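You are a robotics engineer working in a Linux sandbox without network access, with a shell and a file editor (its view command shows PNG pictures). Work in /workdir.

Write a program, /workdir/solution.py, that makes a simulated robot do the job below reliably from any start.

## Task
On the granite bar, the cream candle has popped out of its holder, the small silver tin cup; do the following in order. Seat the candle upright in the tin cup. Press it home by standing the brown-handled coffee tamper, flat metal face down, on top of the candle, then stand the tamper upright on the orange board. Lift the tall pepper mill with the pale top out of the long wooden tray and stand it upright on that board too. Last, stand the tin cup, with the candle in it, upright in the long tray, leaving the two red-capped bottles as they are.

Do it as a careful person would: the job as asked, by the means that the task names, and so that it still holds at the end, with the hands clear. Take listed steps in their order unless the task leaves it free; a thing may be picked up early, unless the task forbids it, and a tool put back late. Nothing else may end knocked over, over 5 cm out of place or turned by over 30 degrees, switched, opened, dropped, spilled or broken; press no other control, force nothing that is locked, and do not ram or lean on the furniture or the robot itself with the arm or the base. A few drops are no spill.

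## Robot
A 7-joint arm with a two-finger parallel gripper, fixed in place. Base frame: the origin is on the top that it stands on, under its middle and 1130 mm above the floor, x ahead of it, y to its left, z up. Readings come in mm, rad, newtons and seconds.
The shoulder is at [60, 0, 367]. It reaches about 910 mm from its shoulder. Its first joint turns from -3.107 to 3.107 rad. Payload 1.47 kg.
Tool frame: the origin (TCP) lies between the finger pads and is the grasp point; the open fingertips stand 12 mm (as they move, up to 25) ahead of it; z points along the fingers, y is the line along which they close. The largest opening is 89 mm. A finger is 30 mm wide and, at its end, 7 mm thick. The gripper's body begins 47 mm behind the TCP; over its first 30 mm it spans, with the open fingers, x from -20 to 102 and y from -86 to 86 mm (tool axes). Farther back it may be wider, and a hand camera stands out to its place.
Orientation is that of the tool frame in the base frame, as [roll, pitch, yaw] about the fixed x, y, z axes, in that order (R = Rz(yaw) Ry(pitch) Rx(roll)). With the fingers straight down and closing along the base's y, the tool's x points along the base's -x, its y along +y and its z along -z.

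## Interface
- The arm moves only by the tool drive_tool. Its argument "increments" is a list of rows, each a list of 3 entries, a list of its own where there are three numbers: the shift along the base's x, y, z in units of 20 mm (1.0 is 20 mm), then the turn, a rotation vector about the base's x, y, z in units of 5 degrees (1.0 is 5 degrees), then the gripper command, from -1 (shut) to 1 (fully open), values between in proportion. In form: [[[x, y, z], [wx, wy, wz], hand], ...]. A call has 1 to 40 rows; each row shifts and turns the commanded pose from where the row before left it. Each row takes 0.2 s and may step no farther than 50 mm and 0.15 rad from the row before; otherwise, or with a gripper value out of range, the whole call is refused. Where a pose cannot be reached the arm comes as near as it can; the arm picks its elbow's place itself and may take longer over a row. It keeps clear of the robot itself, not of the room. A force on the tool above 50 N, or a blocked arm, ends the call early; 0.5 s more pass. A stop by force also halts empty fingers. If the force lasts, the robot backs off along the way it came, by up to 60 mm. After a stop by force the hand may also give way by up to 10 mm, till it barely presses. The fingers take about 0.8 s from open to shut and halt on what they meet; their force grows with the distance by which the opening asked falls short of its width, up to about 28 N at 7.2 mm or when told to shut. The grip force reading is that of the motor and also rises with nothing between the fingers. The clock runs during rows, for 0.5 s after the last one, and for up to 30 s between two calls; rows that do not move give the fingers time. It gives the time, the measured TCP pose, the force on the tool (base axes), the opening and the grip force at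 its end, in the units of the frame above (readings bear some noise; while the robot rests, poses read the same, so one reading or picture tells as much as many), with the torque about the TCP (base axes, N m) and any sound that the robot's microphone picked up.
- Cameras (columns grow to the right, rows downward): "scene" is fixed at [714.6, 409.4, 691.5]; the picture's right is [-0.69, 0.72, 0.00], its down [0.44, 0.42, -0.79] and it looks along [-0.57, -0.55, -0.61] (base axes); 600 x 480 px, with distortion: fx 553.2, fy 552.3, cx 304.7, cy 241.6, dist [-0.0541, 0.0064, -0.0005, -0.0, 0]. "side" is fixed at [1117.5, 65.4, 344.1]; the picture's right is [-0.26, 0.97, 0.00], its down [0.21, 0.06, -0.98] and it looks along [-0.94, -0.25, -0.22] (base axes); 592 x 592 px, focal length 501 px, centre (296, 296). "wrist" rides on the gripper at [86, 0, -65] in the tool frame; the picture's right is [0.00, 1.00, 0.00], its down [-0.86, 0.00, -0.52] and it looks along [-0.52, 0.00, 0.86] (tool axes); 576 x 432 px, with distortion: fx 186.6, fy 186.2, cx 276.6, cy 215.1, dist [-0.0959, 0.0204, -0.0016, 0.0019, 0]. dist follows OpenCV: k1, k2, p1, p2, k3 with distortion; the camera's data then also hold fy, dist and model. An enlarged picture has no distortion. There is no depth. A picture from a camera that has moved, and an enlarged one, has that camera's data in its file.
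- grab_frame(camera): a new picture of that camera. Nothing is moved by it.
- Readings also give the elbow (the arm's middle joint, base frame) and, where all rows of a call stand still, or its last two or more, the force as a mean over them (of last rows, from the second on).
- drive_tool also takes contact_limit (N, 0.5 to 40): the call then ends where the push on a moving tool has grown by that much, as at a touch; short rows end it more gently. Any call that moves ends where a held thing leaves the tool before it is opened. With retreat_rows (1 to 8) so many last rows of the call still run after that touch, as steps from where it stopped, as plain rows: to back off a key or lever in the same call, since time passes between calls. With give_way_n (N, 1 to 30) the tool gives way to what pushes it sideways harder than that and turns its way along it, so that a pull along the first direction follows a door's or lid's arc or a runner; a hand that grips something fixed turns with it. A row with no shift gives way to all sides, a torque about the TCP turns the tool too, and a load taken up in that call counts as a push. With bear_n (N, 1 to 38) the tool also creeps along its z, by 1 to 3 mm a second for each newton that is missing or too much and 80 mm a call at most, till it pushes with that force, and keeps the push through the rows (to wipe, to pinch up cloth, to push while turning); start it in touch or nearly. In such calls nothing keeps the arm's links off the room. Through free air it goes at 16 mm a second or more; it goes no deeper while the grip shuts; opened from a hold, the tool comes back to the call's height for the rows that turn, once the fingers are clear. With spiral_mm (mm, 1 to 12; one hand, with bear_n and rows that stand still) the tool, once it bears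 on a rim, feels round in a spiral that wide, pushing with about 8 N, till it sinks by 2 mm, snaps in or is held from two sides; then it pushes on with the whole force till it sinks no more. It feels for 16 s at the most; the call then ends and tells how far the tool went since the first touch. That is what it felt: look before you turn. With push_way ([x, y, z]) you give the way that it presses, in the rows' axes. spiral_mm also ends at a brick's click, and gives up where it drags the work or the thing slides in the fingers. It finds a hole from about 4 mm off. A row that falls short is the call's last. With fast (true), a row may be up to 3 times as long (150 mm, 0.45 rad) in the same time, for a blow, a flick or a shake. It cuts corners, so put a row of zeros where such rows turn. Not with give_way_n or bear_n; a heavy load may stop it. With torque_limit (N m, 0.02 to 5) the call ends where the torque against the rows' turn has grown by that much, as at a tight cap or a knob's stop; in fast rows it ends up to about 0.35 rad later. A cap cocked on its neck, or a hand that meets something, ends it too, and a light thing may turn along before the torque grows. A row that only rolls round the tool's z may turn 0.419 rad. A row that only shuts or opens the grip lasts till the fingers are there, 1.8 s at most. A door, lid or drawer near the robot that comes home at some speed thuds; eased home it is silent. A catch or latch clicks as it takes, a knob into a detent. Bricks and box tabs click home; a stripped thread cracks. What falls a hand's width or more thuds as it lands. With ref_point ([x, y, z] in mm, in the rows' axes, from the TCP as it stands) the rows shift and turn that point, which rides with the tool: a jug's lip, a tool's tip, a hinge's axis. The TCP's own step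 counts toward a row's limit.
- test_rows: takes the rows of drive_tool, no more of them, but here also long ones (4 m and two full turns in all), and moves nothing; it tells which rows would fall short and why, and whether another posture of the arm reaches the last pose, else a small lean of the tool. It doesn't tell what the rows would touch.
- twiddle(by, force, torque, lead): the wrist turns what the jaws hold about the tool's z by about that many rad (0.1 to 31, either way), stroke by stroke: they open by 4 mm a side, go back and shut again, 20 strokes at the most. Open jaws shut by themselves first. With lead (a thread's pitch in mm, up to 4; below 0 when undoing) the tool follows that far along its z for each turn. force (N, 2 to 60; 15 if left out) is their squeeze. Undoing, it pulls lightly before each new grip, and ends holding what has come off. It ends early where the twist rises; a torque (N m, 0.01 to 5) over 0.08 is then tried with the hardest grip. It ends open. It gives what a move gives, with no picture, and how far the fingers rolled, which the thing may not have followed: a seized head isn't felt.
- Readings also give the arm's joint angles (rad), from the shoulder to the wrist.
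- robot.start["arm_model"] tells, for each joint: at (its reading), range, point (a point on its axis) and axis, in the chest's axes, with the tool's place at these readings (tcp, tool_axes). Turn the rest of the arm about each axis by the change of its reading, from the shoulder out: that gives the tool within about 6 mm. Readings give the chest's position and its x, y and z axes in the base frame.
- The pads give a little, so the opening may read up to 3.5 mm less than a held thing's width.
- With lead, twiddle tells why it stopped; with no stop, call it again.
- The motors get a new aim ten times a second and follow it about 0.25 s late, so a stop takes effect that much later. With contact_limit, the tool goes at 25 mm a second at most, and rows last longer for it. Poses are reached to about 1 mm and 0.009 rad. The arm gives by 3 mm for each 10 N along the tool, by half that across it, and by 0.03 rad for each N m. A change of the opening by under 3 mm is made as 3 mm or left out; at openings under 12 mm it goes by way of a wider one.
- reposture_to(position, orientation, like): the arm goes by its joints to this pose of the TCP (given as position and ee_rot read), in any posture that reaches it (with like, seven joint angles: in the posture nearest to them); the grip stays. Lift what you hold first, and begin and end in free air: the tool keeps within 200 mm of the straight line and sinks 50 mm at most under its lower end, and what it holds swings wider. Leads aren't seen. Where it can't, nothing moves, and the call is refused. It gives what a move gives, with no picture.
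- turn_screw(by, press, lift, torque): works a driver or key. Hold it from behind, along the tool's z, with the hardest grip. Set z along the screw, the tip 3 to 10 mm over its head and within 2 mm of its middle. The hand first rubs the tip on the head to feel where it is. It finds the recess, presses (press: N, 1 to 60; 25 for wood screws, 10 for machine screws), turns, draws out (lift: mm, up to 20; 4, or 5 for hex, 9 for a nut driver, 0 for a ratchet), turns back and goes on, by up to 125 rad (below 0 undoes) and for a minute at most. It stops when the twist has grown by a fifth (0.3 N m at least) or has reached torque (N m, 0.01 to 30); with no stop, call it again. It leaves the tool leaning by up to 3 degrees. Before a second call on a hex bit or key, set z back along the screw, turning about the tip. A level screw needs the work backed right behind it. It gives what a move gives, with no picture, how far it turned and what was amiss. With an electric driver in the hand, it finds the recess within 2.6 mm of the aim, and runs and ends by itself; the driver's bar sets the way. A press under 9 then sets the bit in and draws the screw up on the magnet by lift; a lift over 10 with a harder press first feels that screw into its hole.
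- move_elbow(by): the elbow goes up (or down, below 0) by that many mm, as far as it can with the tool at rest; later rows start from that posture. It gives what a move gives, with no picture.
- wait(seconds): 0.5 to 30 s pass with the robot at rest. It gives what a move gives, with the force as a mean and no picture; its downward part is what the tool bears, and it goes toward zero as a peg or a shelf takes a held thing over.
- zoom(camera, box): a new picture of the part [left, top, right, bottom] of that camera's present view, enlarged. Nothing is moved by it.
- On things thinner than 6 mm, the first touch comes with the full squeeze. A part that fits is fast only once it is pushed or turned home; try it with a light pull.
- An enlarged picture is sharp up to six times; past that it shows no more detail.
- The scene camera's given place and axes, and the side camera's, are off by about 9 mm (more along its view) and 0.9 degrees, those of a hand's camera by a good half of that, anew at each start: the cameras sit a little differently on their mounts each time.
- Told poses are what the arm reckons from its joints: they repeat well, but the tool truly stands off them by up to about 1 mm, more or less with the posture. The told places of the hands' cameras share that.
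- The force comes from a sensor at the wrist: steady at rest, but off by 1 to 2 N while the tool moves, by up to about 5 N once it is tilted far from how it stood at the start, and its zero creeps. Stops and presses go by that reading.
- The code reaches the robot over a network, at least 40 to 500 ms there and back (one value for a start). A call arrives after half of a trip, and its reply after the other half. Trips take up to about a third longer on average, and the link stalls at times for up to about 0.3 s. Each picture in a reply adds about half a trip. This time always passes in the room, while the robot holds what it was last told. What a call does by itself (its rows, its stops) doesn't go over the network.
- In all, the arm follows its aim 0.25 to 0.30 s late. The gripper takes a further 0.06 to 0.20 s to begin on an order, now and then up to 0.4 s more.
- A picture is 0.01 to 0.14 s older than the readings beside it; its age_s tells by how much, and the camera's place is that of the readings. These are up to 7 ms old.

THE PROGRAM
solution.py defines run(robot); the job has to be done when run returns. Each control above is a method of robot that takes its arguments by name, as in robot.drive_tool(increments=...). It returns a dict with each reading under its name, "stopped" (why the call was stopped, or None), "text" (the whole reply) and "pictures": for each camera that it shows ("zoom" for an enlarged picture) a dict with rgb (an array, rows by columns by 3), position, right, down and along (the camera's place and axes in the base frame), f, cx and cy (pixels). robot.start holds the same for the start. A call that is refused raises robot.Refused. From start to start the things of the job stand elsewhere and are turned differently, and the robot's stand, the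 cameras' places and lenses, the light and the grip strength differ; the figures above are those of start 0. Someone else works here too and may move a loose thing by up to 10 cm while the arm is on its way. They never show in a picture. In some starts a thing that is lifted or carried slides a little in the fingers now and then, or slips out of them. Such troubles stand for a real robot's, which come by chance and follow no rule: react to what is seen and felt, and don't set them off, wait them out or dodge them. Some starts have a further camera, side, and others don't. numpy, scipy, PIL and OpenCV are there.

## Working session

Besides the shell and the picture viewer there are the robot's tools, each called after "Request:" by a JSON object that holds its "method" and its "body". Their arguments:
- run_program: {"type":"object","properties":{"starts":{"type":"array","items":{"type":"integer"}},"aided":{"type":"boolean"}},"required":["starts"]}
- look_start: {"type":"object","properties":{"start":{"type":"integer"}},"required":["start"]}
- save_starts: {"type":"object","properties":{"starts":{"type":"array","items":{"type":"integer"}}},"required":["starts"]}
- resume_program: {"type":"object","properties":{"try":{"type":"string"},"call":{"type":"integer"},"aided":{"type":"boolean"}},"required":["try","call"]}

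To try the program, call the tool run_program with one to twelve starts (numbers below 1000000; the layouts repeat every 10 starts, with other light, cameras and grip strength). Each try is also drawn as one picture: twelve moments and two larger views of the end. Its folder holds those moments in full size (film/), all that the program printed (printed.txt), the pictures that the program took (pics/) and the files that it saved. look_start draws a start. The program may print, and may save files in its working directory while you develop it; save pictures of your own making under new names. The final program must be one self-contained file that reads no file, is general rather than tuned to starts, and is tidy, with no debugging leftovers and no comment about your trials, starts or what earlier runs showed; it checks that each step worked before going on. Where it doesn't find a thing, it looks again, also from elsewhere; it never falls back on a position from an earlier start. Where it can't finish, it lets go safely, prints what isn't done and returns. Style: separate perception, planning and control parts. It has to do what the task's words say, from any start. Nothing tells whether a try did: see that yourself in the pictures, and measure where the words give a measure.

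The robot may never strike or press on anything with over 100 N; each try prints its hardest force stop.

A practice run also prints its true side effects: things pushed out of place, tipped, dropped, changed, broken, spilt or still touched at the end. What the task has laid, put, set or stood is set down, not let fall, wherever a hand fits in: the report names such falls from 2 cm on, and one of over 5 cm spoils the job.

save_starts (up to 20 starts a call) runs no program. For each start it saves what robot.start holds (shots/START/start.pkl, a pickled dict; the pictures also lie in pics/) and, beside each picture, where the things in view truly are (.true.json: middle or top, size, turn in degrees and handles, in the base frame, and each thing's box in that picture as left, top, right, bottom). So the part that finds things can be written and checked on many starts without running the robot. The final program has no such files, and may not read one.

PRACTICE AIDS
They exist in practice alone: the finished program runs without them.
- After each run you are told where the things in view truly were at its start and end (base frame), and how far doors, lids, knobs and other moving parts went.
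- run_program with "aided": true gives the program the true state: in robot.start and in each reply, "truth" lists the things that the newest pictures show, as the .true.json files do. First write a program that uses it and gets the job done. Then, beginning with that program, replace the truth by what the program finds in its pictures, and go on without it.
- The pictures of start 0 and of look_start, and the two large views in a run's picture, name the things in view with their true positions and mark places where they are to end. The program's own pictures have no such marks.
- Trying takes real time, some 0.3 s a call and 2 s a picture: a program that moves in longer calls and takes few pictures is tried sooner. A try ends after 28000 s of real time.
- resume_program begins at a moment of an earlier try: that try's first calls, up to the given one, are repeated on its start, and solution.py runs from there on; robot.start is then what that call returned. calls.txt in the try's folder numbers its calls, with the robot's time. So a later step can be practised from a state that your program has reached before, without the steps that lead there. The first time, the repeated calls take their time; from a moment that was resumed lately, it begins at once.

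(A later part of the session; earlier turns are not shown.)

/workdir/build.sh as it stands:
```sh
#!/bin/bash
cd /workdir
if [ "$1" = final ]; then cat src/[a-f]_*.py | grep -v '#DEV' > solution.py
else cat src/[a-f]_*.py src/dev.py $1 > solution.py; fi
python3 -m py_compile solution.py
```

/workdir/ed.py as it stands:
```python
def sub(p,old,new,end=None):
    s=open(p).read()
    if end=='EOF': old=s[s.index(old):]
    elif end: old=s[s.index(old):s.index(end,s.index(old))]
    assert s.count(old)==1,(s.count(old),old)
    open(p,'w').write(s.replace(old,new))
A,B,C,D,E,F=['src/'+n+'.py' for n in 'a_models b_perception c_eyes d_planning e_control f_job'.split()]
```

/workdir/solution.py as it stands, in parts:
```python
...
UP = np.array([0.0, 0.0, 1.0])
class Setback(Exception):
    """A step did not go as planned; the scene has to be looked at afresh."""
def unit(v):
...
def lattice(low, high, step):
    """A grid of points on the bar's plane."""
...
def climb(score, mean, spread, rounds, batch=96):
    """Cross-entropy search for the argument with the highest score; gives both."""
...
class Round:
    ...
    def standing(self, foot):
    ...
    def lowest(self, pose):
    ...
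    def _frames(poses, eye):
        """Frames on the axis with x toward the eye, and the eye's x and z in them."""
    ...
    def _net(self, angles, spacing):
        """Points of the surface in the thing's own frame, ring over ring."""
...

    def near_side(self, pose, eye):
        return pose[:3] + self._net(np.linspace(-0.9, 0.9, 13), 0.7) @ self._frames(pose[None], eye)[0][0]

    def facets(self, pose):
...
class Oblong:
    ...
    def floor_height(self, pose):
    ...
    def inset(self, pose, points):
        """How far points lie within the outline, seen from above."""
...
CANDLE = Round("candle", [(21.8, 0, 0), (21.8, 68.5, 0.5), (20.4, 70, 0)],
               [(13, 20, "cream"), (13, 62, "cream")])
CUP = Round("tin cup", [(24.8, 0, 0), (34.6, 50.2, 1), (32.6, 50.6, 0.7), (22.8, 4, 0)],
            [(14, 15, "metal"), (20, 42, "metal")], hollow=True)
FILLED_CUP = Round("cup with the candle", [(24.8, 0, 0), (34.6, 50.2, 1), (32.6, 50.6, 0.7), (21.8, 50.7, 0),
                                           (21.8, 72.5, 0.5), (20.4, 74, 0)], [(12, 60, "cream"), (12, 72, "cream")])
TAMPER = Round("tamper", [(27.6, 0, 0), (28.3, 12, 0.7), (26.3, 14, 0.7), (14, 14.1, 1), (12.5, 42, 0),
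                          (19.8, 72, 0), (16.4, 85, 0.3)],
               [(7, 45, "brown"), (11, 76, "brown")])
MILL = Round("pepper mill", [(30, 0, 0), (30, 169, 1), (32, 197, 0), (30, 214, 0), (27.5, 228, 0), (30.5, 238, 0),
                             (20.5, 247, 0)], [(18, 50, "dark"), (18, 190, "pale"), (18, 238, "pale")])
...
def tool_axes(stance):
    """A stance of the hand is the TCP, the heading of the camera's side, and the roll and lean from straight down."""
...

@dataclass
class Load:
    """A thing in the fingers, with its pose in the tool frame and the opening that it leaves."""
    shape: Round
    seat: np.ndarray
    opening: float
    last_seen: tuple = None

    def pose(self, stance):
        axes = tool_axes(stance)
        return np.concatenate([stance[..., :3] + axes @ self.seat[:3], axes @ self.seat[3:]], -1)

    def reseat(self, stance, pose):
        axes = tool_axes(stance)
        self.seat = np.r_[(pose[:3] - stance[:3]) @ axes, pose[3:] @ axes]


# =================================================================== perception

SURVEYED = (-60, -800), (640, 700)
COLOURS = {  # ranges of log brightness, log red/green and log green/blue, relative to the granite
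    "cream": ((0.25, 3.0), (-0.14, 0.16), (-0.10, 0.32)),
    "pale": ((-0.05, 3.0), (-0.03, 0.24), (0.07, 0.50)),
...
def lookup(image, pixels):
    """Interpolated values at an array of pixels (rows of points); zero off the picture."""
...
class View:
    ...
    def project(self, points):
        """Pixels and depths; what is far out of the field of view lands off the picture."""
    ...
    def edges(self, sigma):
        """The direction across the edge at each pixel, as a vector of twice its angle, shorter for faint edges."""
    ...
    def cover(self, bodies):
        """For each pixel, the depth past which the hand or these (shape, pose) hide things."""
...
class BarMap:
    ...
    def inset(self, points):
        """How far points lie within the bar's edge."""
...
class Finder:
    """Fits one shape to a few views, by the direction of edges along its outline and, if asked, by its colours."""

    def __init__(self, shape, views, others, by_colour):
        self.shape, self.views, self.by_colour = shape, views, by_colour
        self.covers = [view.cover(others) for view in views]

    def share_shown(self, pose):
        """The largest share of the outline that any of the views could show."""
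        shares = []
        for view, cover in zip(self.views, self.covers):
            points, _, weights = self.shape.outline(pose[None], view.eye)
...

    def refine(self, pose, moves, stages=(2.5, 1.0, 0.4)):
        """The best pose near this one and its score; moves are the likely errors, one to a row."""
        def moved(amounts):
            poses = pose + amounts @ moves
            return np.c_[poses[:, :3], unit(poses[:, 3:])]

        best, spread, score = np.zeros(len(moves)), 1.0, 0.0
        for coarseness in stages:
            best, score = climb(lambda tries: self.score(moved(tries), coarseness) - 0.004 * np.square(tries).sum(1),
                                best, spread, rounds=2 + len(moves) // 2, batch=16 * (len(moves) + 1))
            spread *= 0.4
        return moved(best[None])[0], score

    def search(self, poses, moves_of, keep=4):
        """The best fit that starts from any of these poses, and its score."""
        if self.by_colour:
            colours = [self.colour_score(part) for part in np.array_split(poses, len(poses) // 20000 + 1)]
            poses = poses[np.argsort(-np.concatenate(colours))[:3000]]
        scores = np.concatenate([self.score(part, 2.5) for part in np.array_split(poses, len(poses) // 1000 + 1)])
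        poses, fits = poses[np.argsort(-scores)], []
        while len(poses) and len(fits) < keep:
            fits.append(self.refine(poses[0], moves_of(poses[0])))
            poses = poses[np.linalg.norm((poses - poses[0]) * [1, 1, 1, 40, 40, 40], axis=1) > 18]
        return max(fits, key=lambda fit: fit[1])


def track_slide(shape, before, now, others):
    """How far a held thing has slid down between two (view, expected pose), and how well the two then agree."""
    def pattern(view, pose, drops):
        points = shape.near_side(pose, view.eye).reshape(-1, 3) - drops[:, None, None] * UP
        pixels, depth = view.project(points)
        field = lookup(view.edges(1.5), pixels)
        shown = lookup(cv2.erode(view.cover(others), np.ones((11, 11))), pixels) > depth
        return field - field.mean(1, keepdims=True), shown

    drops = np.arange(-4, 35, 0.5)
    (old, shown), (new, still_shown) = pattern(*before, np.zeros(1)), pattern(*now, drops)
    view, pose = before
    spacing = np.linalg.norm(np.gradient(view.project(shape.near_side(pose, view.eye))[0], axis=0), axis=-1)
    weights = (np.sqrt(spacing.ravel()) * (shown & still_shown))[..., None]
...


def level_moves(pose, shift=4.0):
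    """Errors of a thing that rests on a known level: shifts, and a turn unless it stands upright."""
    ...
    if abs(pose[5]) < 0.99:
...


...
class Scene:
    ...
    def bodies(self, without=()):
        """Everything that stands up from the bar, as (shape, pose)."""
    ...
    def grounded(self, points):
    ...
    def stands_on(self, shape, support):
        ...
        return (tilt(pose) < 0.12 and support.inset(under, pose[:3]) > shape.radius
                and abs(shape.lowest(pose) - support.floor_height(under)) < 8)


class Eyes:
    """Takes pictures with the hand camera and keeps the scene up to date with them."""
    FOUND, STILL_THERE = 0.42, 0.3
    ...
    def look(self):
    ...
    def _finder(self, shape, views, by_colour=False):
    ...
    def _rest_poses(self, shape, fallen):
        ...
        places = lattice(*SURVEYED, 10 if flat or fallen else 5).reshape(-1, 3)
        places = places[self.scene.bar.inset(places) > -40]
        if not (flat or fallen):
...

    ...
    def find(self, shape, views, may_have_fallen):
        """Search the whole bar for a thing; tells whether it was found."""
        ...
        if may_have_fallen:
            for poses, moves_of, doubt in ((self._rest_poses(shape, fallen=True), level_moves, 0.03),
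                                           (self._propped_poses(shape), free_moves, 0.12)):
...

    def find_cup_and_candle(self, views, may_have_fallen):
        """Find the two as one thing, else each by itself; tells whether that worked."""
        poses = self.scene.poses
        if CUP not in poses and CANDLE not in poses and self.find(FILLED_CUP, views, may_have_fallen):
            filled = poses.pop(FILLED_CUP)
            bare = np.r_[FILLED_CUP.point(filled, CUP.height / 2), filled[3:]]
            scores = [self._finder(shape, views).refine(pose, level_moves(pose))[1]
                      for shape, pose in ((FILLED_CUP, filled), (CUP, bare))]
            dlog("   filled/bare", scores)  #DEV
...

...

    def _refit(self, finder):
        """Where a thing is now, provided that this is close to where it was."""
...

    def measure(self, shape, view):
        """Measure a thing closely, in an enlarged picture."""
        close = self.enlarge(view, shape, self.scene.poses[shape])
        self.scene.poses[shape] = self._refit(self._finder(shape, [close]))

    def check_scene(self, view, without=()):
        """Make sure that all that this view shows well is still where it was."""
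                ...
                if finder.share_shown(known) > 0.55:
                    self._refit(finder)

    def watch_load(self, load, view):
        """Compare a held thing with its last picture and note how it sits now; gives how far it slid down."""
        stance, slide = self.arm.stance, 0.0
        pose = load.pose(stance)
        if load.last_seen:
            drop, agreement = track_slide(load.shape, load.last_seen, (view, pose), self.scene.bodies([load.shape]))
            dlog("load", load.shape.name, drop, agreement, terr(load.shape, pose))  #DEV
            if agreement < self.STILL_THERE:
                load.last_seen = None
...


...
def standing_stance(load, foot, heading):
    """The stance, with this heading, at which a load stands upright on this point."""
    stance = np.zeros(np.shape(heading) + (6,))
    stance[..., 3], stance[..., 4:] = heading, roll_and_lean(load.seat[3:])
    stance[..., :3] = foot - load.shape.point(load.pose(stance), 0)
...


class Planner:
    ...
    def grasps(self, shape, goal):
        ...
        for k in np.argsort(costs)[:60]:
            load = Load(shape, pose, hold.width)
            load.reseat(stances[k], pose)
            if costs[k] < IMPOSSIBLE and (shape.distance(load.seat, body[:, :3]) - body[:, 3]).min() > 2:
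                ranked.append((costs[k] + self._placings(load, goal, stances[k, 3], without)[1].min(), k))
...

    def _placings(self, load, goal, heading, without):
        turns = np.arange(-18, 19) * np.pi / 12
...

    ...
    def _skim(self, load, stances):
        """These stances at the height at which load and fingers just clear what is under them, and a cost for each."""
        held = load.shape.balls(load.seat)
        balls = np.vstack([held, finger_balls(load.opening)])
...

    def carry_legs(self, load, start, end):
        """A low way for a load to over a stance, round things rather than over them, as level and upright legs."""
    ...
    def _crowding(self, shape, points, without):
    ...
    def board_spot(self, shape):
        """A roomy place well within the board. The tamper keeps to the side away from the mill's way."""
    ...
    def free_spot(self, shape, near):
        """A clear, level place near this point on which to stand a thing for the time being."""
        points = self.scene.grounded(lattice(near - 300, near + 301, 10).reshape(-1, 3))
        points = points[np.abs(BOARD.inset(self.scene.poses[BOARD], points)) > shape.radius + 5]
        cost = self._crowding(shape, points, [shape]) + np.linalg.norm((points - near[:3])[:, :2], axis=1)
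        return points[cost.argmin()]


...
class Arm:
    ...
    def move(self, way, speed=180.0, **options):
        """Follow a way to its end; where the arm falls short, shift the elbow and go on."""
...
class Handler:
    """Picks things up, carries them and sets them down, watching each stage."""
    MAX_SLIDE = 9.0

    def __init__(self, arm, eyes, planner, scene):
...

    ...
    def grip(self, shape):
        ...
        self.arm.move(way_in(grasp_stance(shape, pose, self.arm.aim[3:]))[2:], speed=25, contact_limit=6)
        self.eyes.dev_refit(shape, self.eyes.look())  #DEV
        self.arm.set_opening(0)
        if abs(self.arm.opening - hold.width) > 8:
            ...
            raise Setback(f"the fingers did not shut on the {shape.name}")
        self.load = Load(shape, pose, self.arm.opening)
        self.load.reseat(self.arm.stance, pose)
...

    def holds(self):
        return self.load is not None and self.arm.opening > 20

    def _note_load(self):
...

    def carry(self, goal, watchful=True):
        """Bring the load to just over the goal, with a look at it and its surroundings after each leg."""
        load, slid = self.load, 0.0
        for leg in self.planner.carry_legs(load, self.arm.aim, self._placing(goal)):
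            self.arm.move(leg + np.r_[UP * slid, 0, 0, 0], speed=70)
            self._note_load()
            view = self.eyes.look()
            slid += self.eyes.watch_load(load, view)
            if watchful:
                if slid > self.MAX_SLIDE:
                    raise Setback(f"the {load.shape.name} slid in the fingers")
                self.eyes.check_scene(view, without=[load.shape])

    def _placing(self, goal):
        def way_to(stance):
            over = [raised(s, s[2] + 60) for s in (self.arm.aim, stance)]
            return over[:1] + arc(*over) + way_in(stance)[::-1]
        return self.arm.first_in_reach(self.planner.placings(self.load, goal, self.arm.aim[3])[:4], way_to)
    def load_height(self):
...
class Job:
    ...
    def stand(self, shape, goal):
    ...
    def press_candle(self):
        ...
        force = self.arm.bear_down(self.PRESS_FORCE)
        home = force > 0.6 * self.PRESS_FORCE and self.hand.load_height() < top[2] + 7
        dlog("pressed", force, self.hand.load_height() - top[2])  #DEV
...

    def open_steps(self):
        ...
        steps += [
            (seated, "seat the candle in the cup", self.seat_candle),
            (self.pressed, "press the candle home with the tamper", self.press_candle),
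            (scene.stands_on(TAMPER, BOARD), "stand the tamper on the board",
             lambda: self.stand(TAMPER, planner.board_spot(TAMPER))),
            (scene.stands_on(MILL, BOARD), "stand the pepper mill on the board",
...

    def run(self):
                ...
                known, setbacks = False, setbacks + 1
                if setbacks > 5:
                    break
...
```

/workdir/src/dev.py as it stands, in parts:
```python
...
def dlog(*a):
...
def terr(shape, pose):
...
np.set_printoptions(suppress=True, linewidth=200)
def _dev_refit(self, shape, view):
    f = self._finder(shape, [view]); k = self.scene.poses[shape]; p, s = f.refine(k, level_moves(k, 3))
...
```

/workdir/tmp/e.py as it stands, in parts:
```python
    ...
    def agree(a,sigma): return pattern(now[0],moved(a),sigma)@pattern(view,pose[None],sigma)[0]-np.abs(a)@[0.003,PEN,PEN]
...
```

```bash
cd /workdir && python3 - <<'X'
from ed import *
sub(A,'''    def near_side(self, pose, eye):
        return pose[:3] + self._net(np.linspace(-0.9, 0.9, 13), 0.7) @ self._frames(pose[None], eye)[0][0]
''','''    def near_side(self, poses, eye):
        """A fine net of points on the side that faces the eye."""
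        return poses[:, None, None, :3] + self._net(np.linspace(-0.9, 0.9, 13), 0.7) @ self._frames(poses, eye)[0][:, None]
''')
sub(A,'''@dataclass
class Load:''','''class Load:
    """A thing in the fingers, with its pose in the tool frame and the opening that it leaves."""

    def __init__(self, shape, pose, stance, opening):
        self.shape, self.opening = shape, opening
        axes = tool_axes(stance) * [1, 0, 1]  # the fingers draw the thing into their middle plane
        self.first_seat = np.r_[(pose[:3] - stance[:3]) @ axes, unit(pose[3:] @ axes)]
        self.first_look = None
        self.slip = np.zeros(3)

    def seat(self, slip=None):
        """The pose in the tool frame after a slip: a slide along its axis, and a swivel and a roll in degrees."""
        middle, axis, across = self.first_seat[:3], self.first_seat[3:], np.array([0.0, 1.0, 0.0])
        turns = [np.radians(np.r_[toward * (middle @ axis), toward]) for toward in (np.cross(across, axis), across)]
        seat = self.first_seat + (self.slip if slip is None else slip) @ np.array([np.r_[-axis, 0, 0, 0], *turns])
        return np.concatenate([seat[..., :3], unit(seat[..., 3:])], -1)

    def pose(self, stance, slip=None):
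        axes, seat = tool_axes(stance), self.seat(slip)[..., None]
        return np.concatenate([stance[..., :3] + (axes @ seat[..., :3, :])[..., 0], (axes @ seat[..., 3:, :])[..., 0]], -1)
''','EOF')
sub(B,'def track_slide(','''def track_slip(load, stance, view, others):
    """How a held thing has slipped since its first picture, and how well the two pictures then agree."""
    first_view, first_pose = load.first_look
    net = first_view.project(load.shape.near_side(first_pose[None], first_view.eye))[0]
    spacing = np.linalg.norm(np.gradient(net, axis=1), axis=-1).reshape(1, -1)
    covers = {some: cv2.erode(some.cover(others), np.ones((11, 11))) for some in (first_view, view)}

    def pattern(some, poses, sigma):
        pixels, depth = some.project(load.shape.near_side(poses, some.eye).reshape(len(poses), -1, 3))
        field = lookup(some.edges(sigma), pixels)
        return field - field.mean(1, keepdims=True), lookup(covers[some], pixels) > depth

    def agreement(slips, sigma):
        old, shown = pattern(first_view, first_pose[None], sigma)
        new, still_shown = pattern(view, load.pose(stance, slips), sigma)
        weights = np.sqrt(spacing * (shown & still_shown))[..., None]
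        old, new = (unit((field * weights).reshape(len(slips), -1)) for field in (old, new))
        return (old * new).sum(1) - np.abs(slips - load.slip) @ [0.003, 0.006, 0.006]

    slides = np.c_[np.arange(-12, 35), np.tile(load.slip[1:], (47, 1))]
    rough = climb(lambda slips: agreement(slips, 3), slides[agreement(slides, 3).argmax()], 2.5, rounds=3, batch=48)[0]
    return climb(lambda slips: agreement(slips, 1.5), rough, 1.0, rounds=3, batch=48)


''','def level_moves(')
sub(B,'    def search(self, poses, moves_of, keep=4):','    def search(self, poses, moves_of, keep=4, stages=STAGES):')
sub(B,'stages=(2.5, 1.0, 0.4)):','stages=STAGES):')
sub(B,'''if asked, by its colours."""
''','''if asked, by its colours."""
    STAGES = (2.5, 1.0, 0.4)
''')
sub(B,'self.score(part, 2.5)','self.score(part, stages[0])')
sub(B,'self.refine(poses[0], moves_of(poses[0])))','self.refine(poses[0], moves_of(poses[0]), stages))')
sub(B,'''        best, spread, score = np.zeros(len(moves)), 1.0, 0.0
''','''        best, score = np.zeros(len(moves)), 0.0
''')
sub(B,'''best, spread, rounds=2 + len(moves) // 2, batch=16 * (len(moves) + 1))
            spread *= 0.4
''','''best, 0.4 * coarseness, rounds=2 + len(moves) // 2, batch=16 * (len(moves) + 1))
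''')
sub(B,'''        return max(fits, key=lambda fit: fit[1])
''','''        return max(fits, key=lambda fit: fit[1])

    def search_near(self, pose):
        """The best fit close to this pose or, if that is poor, within a hand's width; and its score."""
        def around(reach, step):
            return pose + np.pad(lattice((-reach, -reach), (reach + 1, reach + 1), step).reshape(-1, 3), ((0, 0), (0, 3)))

        close = self.search(around(7.5, 1.5), level_moves, keep=1, stages=self.STAGES[1:])
        wide = close if close[1] > 0.5 else self.search(around(36, 3), level_moves, keep=2)
        return wide if wide[1] > close[1] + 0.12 else close
''')
sub(C,'    def _refit(self','''    def _confirm(self, finder, leeway):
        """Where a thing is now, provided that this is close to where it was."""
        known = self.scene.poses[finder.shape]
        pose, score = finder.search_near(known)
        dlog("  refit", finder.shape.name, score, np.linalg.norm(pose[:3] - known[:3]), terr(finder.shape, pose))  #DEV
        if score < self.STILL_THERE or np.linalg.norm(pose[:3] - known[:3]) > leeway:
            raise Setback(f"the {finder.shape.name} is not where it was")
        return pose

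''','    def measure(')
sub(C,'self._refit(self._finder(shape, [close]))','self._confirm(self._finder(shape, [close]), leeway=20)')
sub(C,'self._refit(finder)','self._confirm(finder, leeway=13)')
sub(C,'    def watch_load(','''    def watch_load(self, load, view):
        """Compare a held thing with its first picture, and note how it sits in the fingers now."""
        slip, agreement = track_slip(load, self.arm.stance, view, self.scene.bodies([load.shape]))
        dlog("load", load.shape.name, slip, agreement, terr(load.shape, load.pose(self.arm.stance, slip)))  #DEV
        if agreement < self.STILL_THERE:
            raise Setback(f"the {load.shape.name} has shifted in the fingers")
        load.slip = slip
''','EOF')
sub(C,"places = places[self.scene.bar.inset(places) > -40]","places = places[self.scene.bar.inset(places) > (-5 if fallen else -30)]")
sub(C,"level_moves, 0.03),","level_moves, 0.07),")
sub(C,'''        poses = self.scene.poses
        if CUP not in poses and CANDLE not in poses and self.find(''','''        poses = self.scene.poses
        if self.scene.tamper_on_candle():
            under = FILLED_CUP.standing(self.scene.grounded(poses[TAMPER][:3]))
            poses[FILLED_CUP] = self._finder(FILLED_CUP, views).search_near(under)[0]
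        elif not poses.keys() & {CUP, CANDLE, FILLED_CUP} and self.find(''')
sub(C,'''            scores = [self._finder(shape, views).refine(pose, level_moves(pose))[1]
                      for shape, pose in ((FILLED_CUP, filled), (CUP, bare))]''','''            scores = [self._finder(shape, views).search_near(pose)[1] for shape, pose in ((FILLED_CUP, filled), (CUP, bare))]''')
sub(C,'''support.floor_height(under)) < 8)
''','''support.floor_height(under)) < 8)

    def tamper_on_candle(self):
        return TAMPER in self.poses and TAMPER.lowest(self.poses[TAMPER]) > CANDLE.height
''')
s=open(D).read()
s=s.replace("load.seat[3:]","load.seat()[3:]").replace("load.seat,","load.seat(),").replace("(load.seat)","(load.seat())")
s=s.replace('''            load = Load(shape, pose, hold.width)
            load.reseat(stances[k], pose)
''','''            load = Load(shape, pose, stances[k], hold.width)
''')
s=s.replace('''        cost = self._crowding(shape, points, [shape]) + np.linalg.norm((points - near[:3])[:, :2], axis=1)
''','''        cost = self._crowding(shape, points, [shape]) + np.linalg.norm((points - near[:3])[:, :2], axis=1)
        cost += 200 * (points[:, 2] > 0) * (shape is not MILL)
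''')
s=s.replace('"""A clear, level place near this point on which to stand a thing for the time being."""','"""A clear, level place near this point, rather off the board, on which to stand a thing for a while."""')
open(D,'w').write(s)
sub(E,"        self.eyes.dev_refit(shape, self.eyes.look())  #DEV\n","")
sub(E,"        self.load = Load(shape, pose, self.arm.opening)",'''        self.load = Load(shape, pose, self.arm.stance, self.arm.opening)
        self.load.first_look = self.eyes.look(), self.load.pose(self.arm.stance)

''',"    def holds(")
sub(E,'    MAX_SLIDE = 9.0\n','''    SAFE_SLIP = np.array([10.0, 6.0, 6.0])
''')
sub(E,'    def carry(self','''    def carry(self, goal, watchful=True):
        """Bring the load to just over the goal, with a look at it and its surroundings after each leg."""
        load, placing = self.load, self._placing(goal)
        first_slip = load.slip
        for leg in self.planner.carry_legs(load, self.arm.aim, placing):
            self.arm.move(leg + np.r_[UP * (load.slip - first_slip)[0], 0, 0, 0], speed=70)
            self._note_load()
            view = self.eyes.look()
            self.eyes.watch_load(load, view)
            if watchful:
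                if (np.r_[load.slip[0], np.abs(load.slip[1:])] > self.SAFE_SLIP).any():
                    raise Setback(f"the {load.shape.name} slid in the fingers")
                self.eyes.check_scene(view, without=[load.shape])
        if np.abs(load.slip - first_slip)[1:].max() > 1.5:
            self.arm.move([standing_stance(load, np.r_[goal[:2], self.load_height()], placing[3])], speed=70)

''','    def _placing')
sub(F,'''            (seated, "seat the candle in the cup", self.seat_candle),
''','''            (seated, "seat the candle in the cup", self.seat_candle),
            (not scene.tamper_on_candle(), "take the tamper off the candle",
             lambda: self.stand(TAMPER, planner.board_spot(TAMPER))),
''')
sub(F,"0.6 * self.PRESS_FORCE","0.55 * self.PRESS_FORCE")
sub(F,"if setbacks > 5:","if setbacks > 7:")
sub('src/dev.py','def _dev_refit','','EOF')
X
./build.sh; grep -n "reseat\|load.seat[^(]" solution.py
```

```text
(no output)
```

Request:
{"method": "run_program", "body": {"starts": [4,10,11,12,15,17], "aided": true}}

```text
start 4: the program ran to its end; ended at 401 s after 238 calls; force stops 0; side effects: none; picture: runs/010_start4/film.png
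truly, at the start (base frame, mm): candle middle [462.0, -231.0, 35.0], turned -142.0 degrees; tin cup middle [123.0, -215.0, 25.0], turned -8.0 degrees; tamper middle [439.0, 240.0, 43.0], turned 75.0 degrees; orange board middle [310.0, 10.0, 2.0], turned -61.0 degrees; pepper pot middle [271.0, -400.0, 136.0], turned 90.0 degrees; wooden tray middle [270.0, -480.0, 31.0], turned 90.0 degrees; microwave power dial middle [398.0, 321.0, 212.0], turned to 180.0 degrees (shut 0.0, open 180.0); microwave timer dial middle [398.0, 321.0, 106.0], turned to -0.0 degrees (shut 0.0, open 300.0); microwave door middle [159.0, 348.0, 154.0], turned to 0.0 degrees (shut 0.0, open 100.0); tea box middle [365.0, 500.0, 375.0], turned 10.0 degrees
truly, at the end (base frame, mm): candle middle [271.0, -395.0, 51.0], turned -70.0 degrees; tin cup middle [271.0, -395.0, 38.0], turned 65.0 degrees; tamper middle [372.0, 82.0, 47.0], turned 72.0 degrees; orange board middle [310.0, 10.0, 2.0], turned -61.0 degrees; pepper pot middle [271.0, -6.0, 128.0], turned 88.0 degrees; wooden tray middle [271.0, -482.0, 31.0], turned 90.0 degrees; microwave power dial middle [398.0, 321.0, 212.0], turned to 180.0 degrees (shut 0.0, open 180.0); microwave timer dial middle [398.0, 321.0, 106.0], turned to -0.0 degrees (shut 0.0, open 300.0); microwave door middle [159.0, 348.0, 154.0], turned to 0.0 degrees (shut 0.0, open 100.0); tea box middle [365.0, 500.0, 375.0], turned 10.0 degrees; rice packet middle [173.0, 490.0, 384.0], turned 0.0 degrees; dark plate middle [125.0, 490.0, 303.0], turned 90.0 degrees; salt packet middle [90.0, 490.0, 384.0], turned 0.0 degrees
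truly, parts that move: microwave power dial turns from 0 (shut) to 180 (open) degrees: 180 at the start, 180 to 180 on the way, 180 at the end; microwave timer dial turns from 0 (shut) to 300 (open) degrees: -0 at the start, -0 to -0 on the way, -0 at the end; microwave door turns from 0 (shut) to 100 (open) degrees: 0 at the start, 0 to 0 on the way, 0 at the end; bottle cooler right lid slides from 0 (shut) to 470 (open) mm: 0 at the start, 0 to 0 on the way, 0 at the end; bottle cooler left lid slides from 0 (shut) to 470 (open) mm: 460 at the start, 460 to 460 on the way, 460 at the end
Setback: the tamper slid in the fingers
The job is done.

start 10: the program ran to its end; ended at 309 s after 184 calls; force stops 0; side effects: none; picture: runs/010_start10/film.png
truly, at the start (base frame, mm): candle middle [435.0, -144.0, 35.0], turned -54.0 degrees; tin cup middle [219.0, -171.0, 25.0], turned -12.0 degrees; tamper middle [371.0, 135.0, 43.0], turned 56.0 degrees; orange board middle [340.0, -10.0, 2.0], turned 90.0 degrees; pepper pot middle [271.0, -400.0, 136.0], turned 90.0 degrees; wooden tray middle [270.0, -480.0, 31.0], turned 90.0 degrees; vinegar bottle middle [271.0, -495.0, 130.0], turned -105.0 degrees; vinegar bottle middle [271.0, -575.0, 130.0], turned -143.0 degrees; straw mat middle [301.0, -468.0, 2.0], its own corners [[403.0, -703.0, 2.0], [401.0, -246.0, 2.0], [204.0, -237.0, 2.0], [206.0, -694.0, 2.0]], 100% lying open
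truly, at the end (base frame, mm): candle middle [270.0, -396.0, 51.0], turned -24.0 degrees; tin cup middle [269.0, -396.0, 38.0], turned 19.0 degrees; tamper middle [430.0, 25.0, 47.0], turned 55.0 degrees; orange board middle [340.0, -10.0, 2.0], turned 90.0 degrees; pepper pot middle [319.0, -11.0, 128.0], turned 90.0 degrees; wooden tray middle [271.0, -481.0, 31.0], turned 90.0 degrees; microwave power dial middle [398.0, 321.0, 212.0], turned to 180.0 degrees (shut 0.0, open 180.0); microwave timer dial middle [398.0, 321.0, 106.0], turned to -0.0 degrees (shut 0.0, open 300.0); microwave door middle [159.0, 348.0, 154.0], turned to 0.0 degrees (shut 0.0, open 100.0); rice packet middle [173.0, 490.0, 384.0], turned 0.0 degrees; dark plate middle [125.0, 490.0, 303.0], turned 90.0 degrees; salt packet middle [90.0, 490.0, 384.0], turned 0.0 degrees
truly, parts that move: microwave power dial turns from 0 (shut) to 180 (open) degrees: 180 at the start, 180 to 180 on the way, 180 at the end; microwave timer dial turns from 0 (shut) to 300 (open) degrees: -0 at the start, -0 to -0 on the way, -0 at the end; microwave door turns from 0 (shut) to 100 (open) degrees: 0 at the start, 0 to 0 on the way, 0 at the end; bottle cooler right lid slides from 0 (shut) to 470 (open) mm: 0 at the start, 0 to 0 on the way, 0 at the end; bottle cooler left lid slides from 0 (shut) to 470 (open) mm: 460 at the start, 460 to 460 on the way, 460 at the end; microwave turntable turns from 0 (shut) to 90 (open) degrees: 0 at the start, 0 to 0 on the way, 0 at the end
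The job is done.

start 11: the program ran to its end; ended at 405 s after 229 calls; force stops 0; side effects: none; picture: runs/010_start11/film.png
truly, at the start (base frame, mm): candle middle [466.0, -248.0, 35.0], turned 126.0 degrees; tin cup middle [118.0, -263.0, 25.0], turned 137.0 degrees; tamper middle [418.0, 211.0, 43.0], turned 102.0 degrees; orange board middle [294.0, 11.0, 2.0], turned -71.0 degrees; pepper pot middle [271.0, -400.0, 136.0], turned 90.0 degrees; wooden tray middle [270.0, -480.0, 31.0], turned 90.0 degrees; vinegar bottle middle [271.0, -495.0, 130.0], turned -105.0 degrees; straw mat middle [301.0, -468.0, 2.0], its own corners [[403.0, -703.0, 2.0], [401.0, -246.0, 2.0], [204.0, -237.0, 2.0], [206.0, -694.0, 2.0]], 100% lying open
truly, at the end (base frame, mm): candle middle [274.0, -396.0, 51.0], turned -172.0 degrees; tin cup middle [274.0, -396.0, 38.0], turned -161.0 degrees; tamper middle [369.0, 77.0, 47.0], turned 106.0 degrees; orange board middle [294.0, 11.0, 2.0], turned -71.0 degrees; pepper pot middle [263.0, 0.0, 128.0], turned 105.0 degrees; wooden tray middle [270.0, -482.0, 31.0], turned 90.0 degrees; microwave power dial middle [398.0, 321.0, 212.0], turned to 180.0 degrees (shut 0.0, open 180.0); microwave timer dial middle [398.0, 321.0, 106.0], turned to -0.0 degrees (shut 0.0, open 300.0); microwave door middle [159.0, 348.0, 154.0], turned to 0.0 degrees (shut 0.0, open 100.0); tea box middle [365.0, 500.0, 375.0], turned 10.0 degrees; rice packet middle [173.0, 490.0, 384.0], turned 0.0 degrees; dark plate middle [125.0, 490.0, 303.0], turned 90.0 degrees; salt packet middle [90.0, 490.0, 384.0], turned 0.0 degrees
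truly, parts that move: microwave power dial turns from 0 (shut) to 180 (open) degrees: 180 at the start, 180 to 180 on the way, 180 at the end; microwave timer dial turns from 0 (shut) to 300 (open) degrees: -0 at the start, -0 to -0 on the way, -0 at the end; microwave door turns from 0 (shut) to 100 (open) degrees: 0 at the start, 0 to 0 on the way, 0 at the end; bottle cooler left lid slides from 0 (shut) to 470 (open) mm: 460 at the start, 460 to 460 on the way, 460 at the end; bottle cooler right lid slides from 0 (shut) to 470 (open) mm: 0 at the start, 0 to 0 on the way, 0 at the end; microwave turntable turns from 0 (shut) to 90 (open) degrees: 0 at the start, 0 to 0 on the way, 0 at the end
Setback: the cup with the candle slid in the fingers
The job is done.

start 12: the program ran to its end; ended at 448 s after 224 calls; force stops 0; side effects: none; picture: runs/010_start12/film.png
truly, at the start (base frame, mm): candle middle [442.0, -283.0, 35.0], turned -21.0 degrees; tin cup middle [108.0, -209.0, 25.0], turned 178.0 degrees; tamper middle [377.0, 188.0, 43.0], turned -125.0 degrees; orange board middle [340.0, -10.0, 2.0], turned 90.0 degrees; pepper pot middle [271.0, -400.0, 136.0], turned 90.0 degrees; wooden tray middle [270.0, -480.0, 31.0], turned 90.0 degrees; microwave power dial middle [398.0, 321.0, 212.0], turned to 180.0 degrees (shut 0.0, open 180.0)
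truly, at the end (base frame, mm): candle middle [271.0, -394.0, 52.0], turned 70.0 degrees; tin cup middle [270.0, -394.0, 38.0], turned -91.0 degrees; tamper middle [430.0, 25.0, 47.0], turned -128.0 degrees; orange board middle [340.0, -10.0, 2.0], turned 90.0 degrees; pepper pot middle [313.0, -10.0, 128.0], turned 90.0 degrees; wooden tray middle [270.0, -481.0, 31.0], turned 90.0 degrees; microwave power dial middle [398.0, 321.0, 212.0], turned to 180.0 degrees (shut 0.0, open 180.0); microwave timer dial middle [398.0, 321.0, 106.0], turned to -0.0 degrees (shut 0.0, open 300.0); microwave door middle [159.0, 348.0, 154.0], turned to 0.0 degrees (shut 0.0, open 100.0); tea box middle [365.0, 500.0, 375.0], turned 10.0 degrees; rice packet middle [173.0, 490.0, 384.0], turned 0.0 degrees; dark plate middle [125.0, 490.0, 303.0], turned 90.0 degrees; salt packet middle [90.0, 490.0, 384.0], turned 0.0 degrees
truly, parts that move: microwave power dial turns from 0 (shut) to 180 (open) degrees: 180 at the start, 180 to 180 on the way, 180 at the end; microwave timer dial turns from 0 (shut) to 300 (open) degrees: -0 at the start, -0 to -0 on the way, -0 at the end; microwave door turns from 0 (shut) to 100 (open) degrees: 0 at the start, 0 to 0 on the way, 0 at the end; bottle cooler left lid slides from 0 (shut) to 470 (open) mm: 460 at the start, 460 to 460 on the way, 460 at the end; bottle cooler right lid slides from 0 (shut) to 470 (open) mm: 0 at the start, 0 to 0 on the way, 0 at the end; microwave turntable turns from 0 (shut) to 90 (open) degrees: 0 at the start, 0 to 0 on the way, 0 at the end
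Setback: the tamper is not where it was
The job is done.

start 15: the program ran to its end; ended at 397 s after 179 calls; force stops 0; side effects: none; picture: runs/010_start15/film.png
truly, at the start (base frame, mm): candle middle [455.0, -35.0, 35.0], turned 132.0 degrees; tin cup middle [347.0, -58.0, 25.0], turned 41.0 degrees; tamper middle [380.0, 380.0, 43.0], turned -55.0 degrees; orange board middle [282.0, 175.0, 2.0], turned 83.0 degrees; pepper pot middle [271.0, -300.0, 136.0], turned 90.0 degrees; wooden tray middle [270.0, -380.0, 31.0], turned 90.0 degrees; vinegar bottle middle [271.0, -395.0, 130.0], turned -105.0 degrees; vinegar bottle middle [271.0, -475.0, 130.0], turned -143.0 degrees; straw mat middle [301.0, -368.0, 2.0], its own corners [[403.0, -603.0, 2.0], [401.0, -146.0, 2.0], [204.0, -137.0, 2.0], [206.0, -594.0, 2.0]], 100% lying open
truly, at the end (base frame, mm): candle middle [271.0, -295.0, 52.0], turned 136.0 degrees; tin cup middle [270.0, -294.0, 38.0], turned 45.0 degrees; tamper middle [226.0, 220.0, 47.0], turned -9.0 degrees; orange board middle [282.0, 175.0, 2.0], turned 83.0 degrees; pepper pot middle [336.0, 169.0, 128.0], turned 90.0 degrees; wooden tray middle [270.0, -381.0, 31.0], turned 90.0 degrees; microwave power dial middle [398.0, 421.0, 212.0], turned to 180.0 degrees (shut 0.0, open 180.0); microwave door middle [159.0, 448.0, 154.0], turned to 0.0 degrees (shut 0.0, open 100.0); microwave timer dial middle [398.0, 421.0, 106.0], turned to 0.0 degrees (shut 0.0, open 300.0); tea box middle [365.0, 600.0, 375.0], turned 10.0 degrees; rice packet middle [173.0, 590.0, 384.0], turned 0.0 degrees; dark plate middle [125.0, 590.0, 303.0], turned 90.0 degrees; salt packet middle [90.0, 590.0, 384.0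], turned 0.0 degrees
truly, parts that move: microwave power dial turns from 0 (shut) to 180 (open) degrees: 180 at the start, 180 to 180 on the way, 180 at the end; microwave timer dial turns from 0 (shut) to 300 (open) degrees: -0 at the start, -0 to -0 on the way, 0 at the end; microwave door turns from 0 (shut) to 100 (open) degrees: 0 at the start, 0 to 0 on the way, 0 at the end; bottle cooler right lid slides from 0 (shut) to 470 (open) mm: 0 at the start, 0 to 0 on the way, 0 at the end; bottle cooler left lid slides from 0 (shut) to 470 (open) mm: 460 at the start, 460 to 460 on the way, 460 at the end; microwave turntable turns from 0 (shut) to 90 (open) degrees: 0 at the start, 0 to 0 on the way, 0 at the end
The job is done.

start 17: the program ran to its end; ended at 500 s after 245 calls; force stops 0; side effects: none; picture: runs/010_start17/film.png
truly, at the start (base frame, mm): candle middle [450.0, -80.0, 35.0], turned 90.0 degrees; tin cup middle [461.0, -187.0, 25.0], turned -41.0 degrees; tamper middle [401.0, 313.0, 43.0], turned 59.0 degrees; orange board middle [371.0, 89.0, 2.0], turned -92.0 degrees; pepper pot middle [271.0, -300.0, 136.0], turned 90.0 degrees; wooden tray middle [270.0, -380.0, 31.0], turned 90.0 degrees; vinegar bottle middle [271.0, -395.0, 130.0], turned -105.0 degrees
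truly, at the end (base frame, mm): candle middle [272.0, -294.0, 52.0], turned 92.0 degrees; tin cup middle [271.0, -294.0, 38.0], turned -37.0 degrees; tamper middle [461.0, 125.0, 47.0], turned 62.0 degrees; orange board middle [371.0, 89.0, 2.0], turned -92.0 degrees; pepper pot middle [344.0, 91.0, 128.0], turned 87.0 degrees; wooden tray middle [270.0, -381.0, 31.0], turned 90.0 degrees; microwave power dial middle [398.0, 421.0, 212.0], turned to 180.0 degrees (shut 0.0, open 180.0); microwave door middle [159.0, 448.0, 154.0], turned to 0.0 degrees (shut 0.0, open 100.0); microwave timer dial middle [398.0, 421.0, 106.0], turned to -0.0 degrees (shut 0.0, open 300.0); rice packet middle [173.0, 590.0, 384.0], turned 0.0 degrees; dark plate middle [125.0, 590.0, 303.0], turned 90.0 degrees; salt packet middle [90.0, 590.0, 384.0], turned 0.0 degrees
truly, parts that move: microwave power dial turns from 0 (shut) to 180 (open) degrees: 180 at the start, 180 to 180 on the way, 180 at the end; microwave timer dial turns from 0 (shut) to 300 (open) degrees: -0 at the start, -0 to -0 on the way, -0 at the end; microwave door turns from 0 (shut) to 100 (open) degrees: 0 at the start, 0 to 0 on the way, 0 at the end; bottle cooler right lid slides from 0 (shut) to 470 (open) mm: 0 at the start, 0 to 0 on the way, 0 at the end; bottle cooler left lid slides from 0 (shut) to 470 (open) mm: 460 at the start, 460 to 460 on the way, 460 at the end; microwave turntable turns from 0 (shut) to 90 (open) degrees: 0 at the start, 0 to 0 on the way, 0 at the end
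Setback: stopped in row 4: the held thing left the tool
Setback: stopped in row 8: the held thing left the tool
Setting it down where it is: the candle slipped out of the fingers
The job is done.
```

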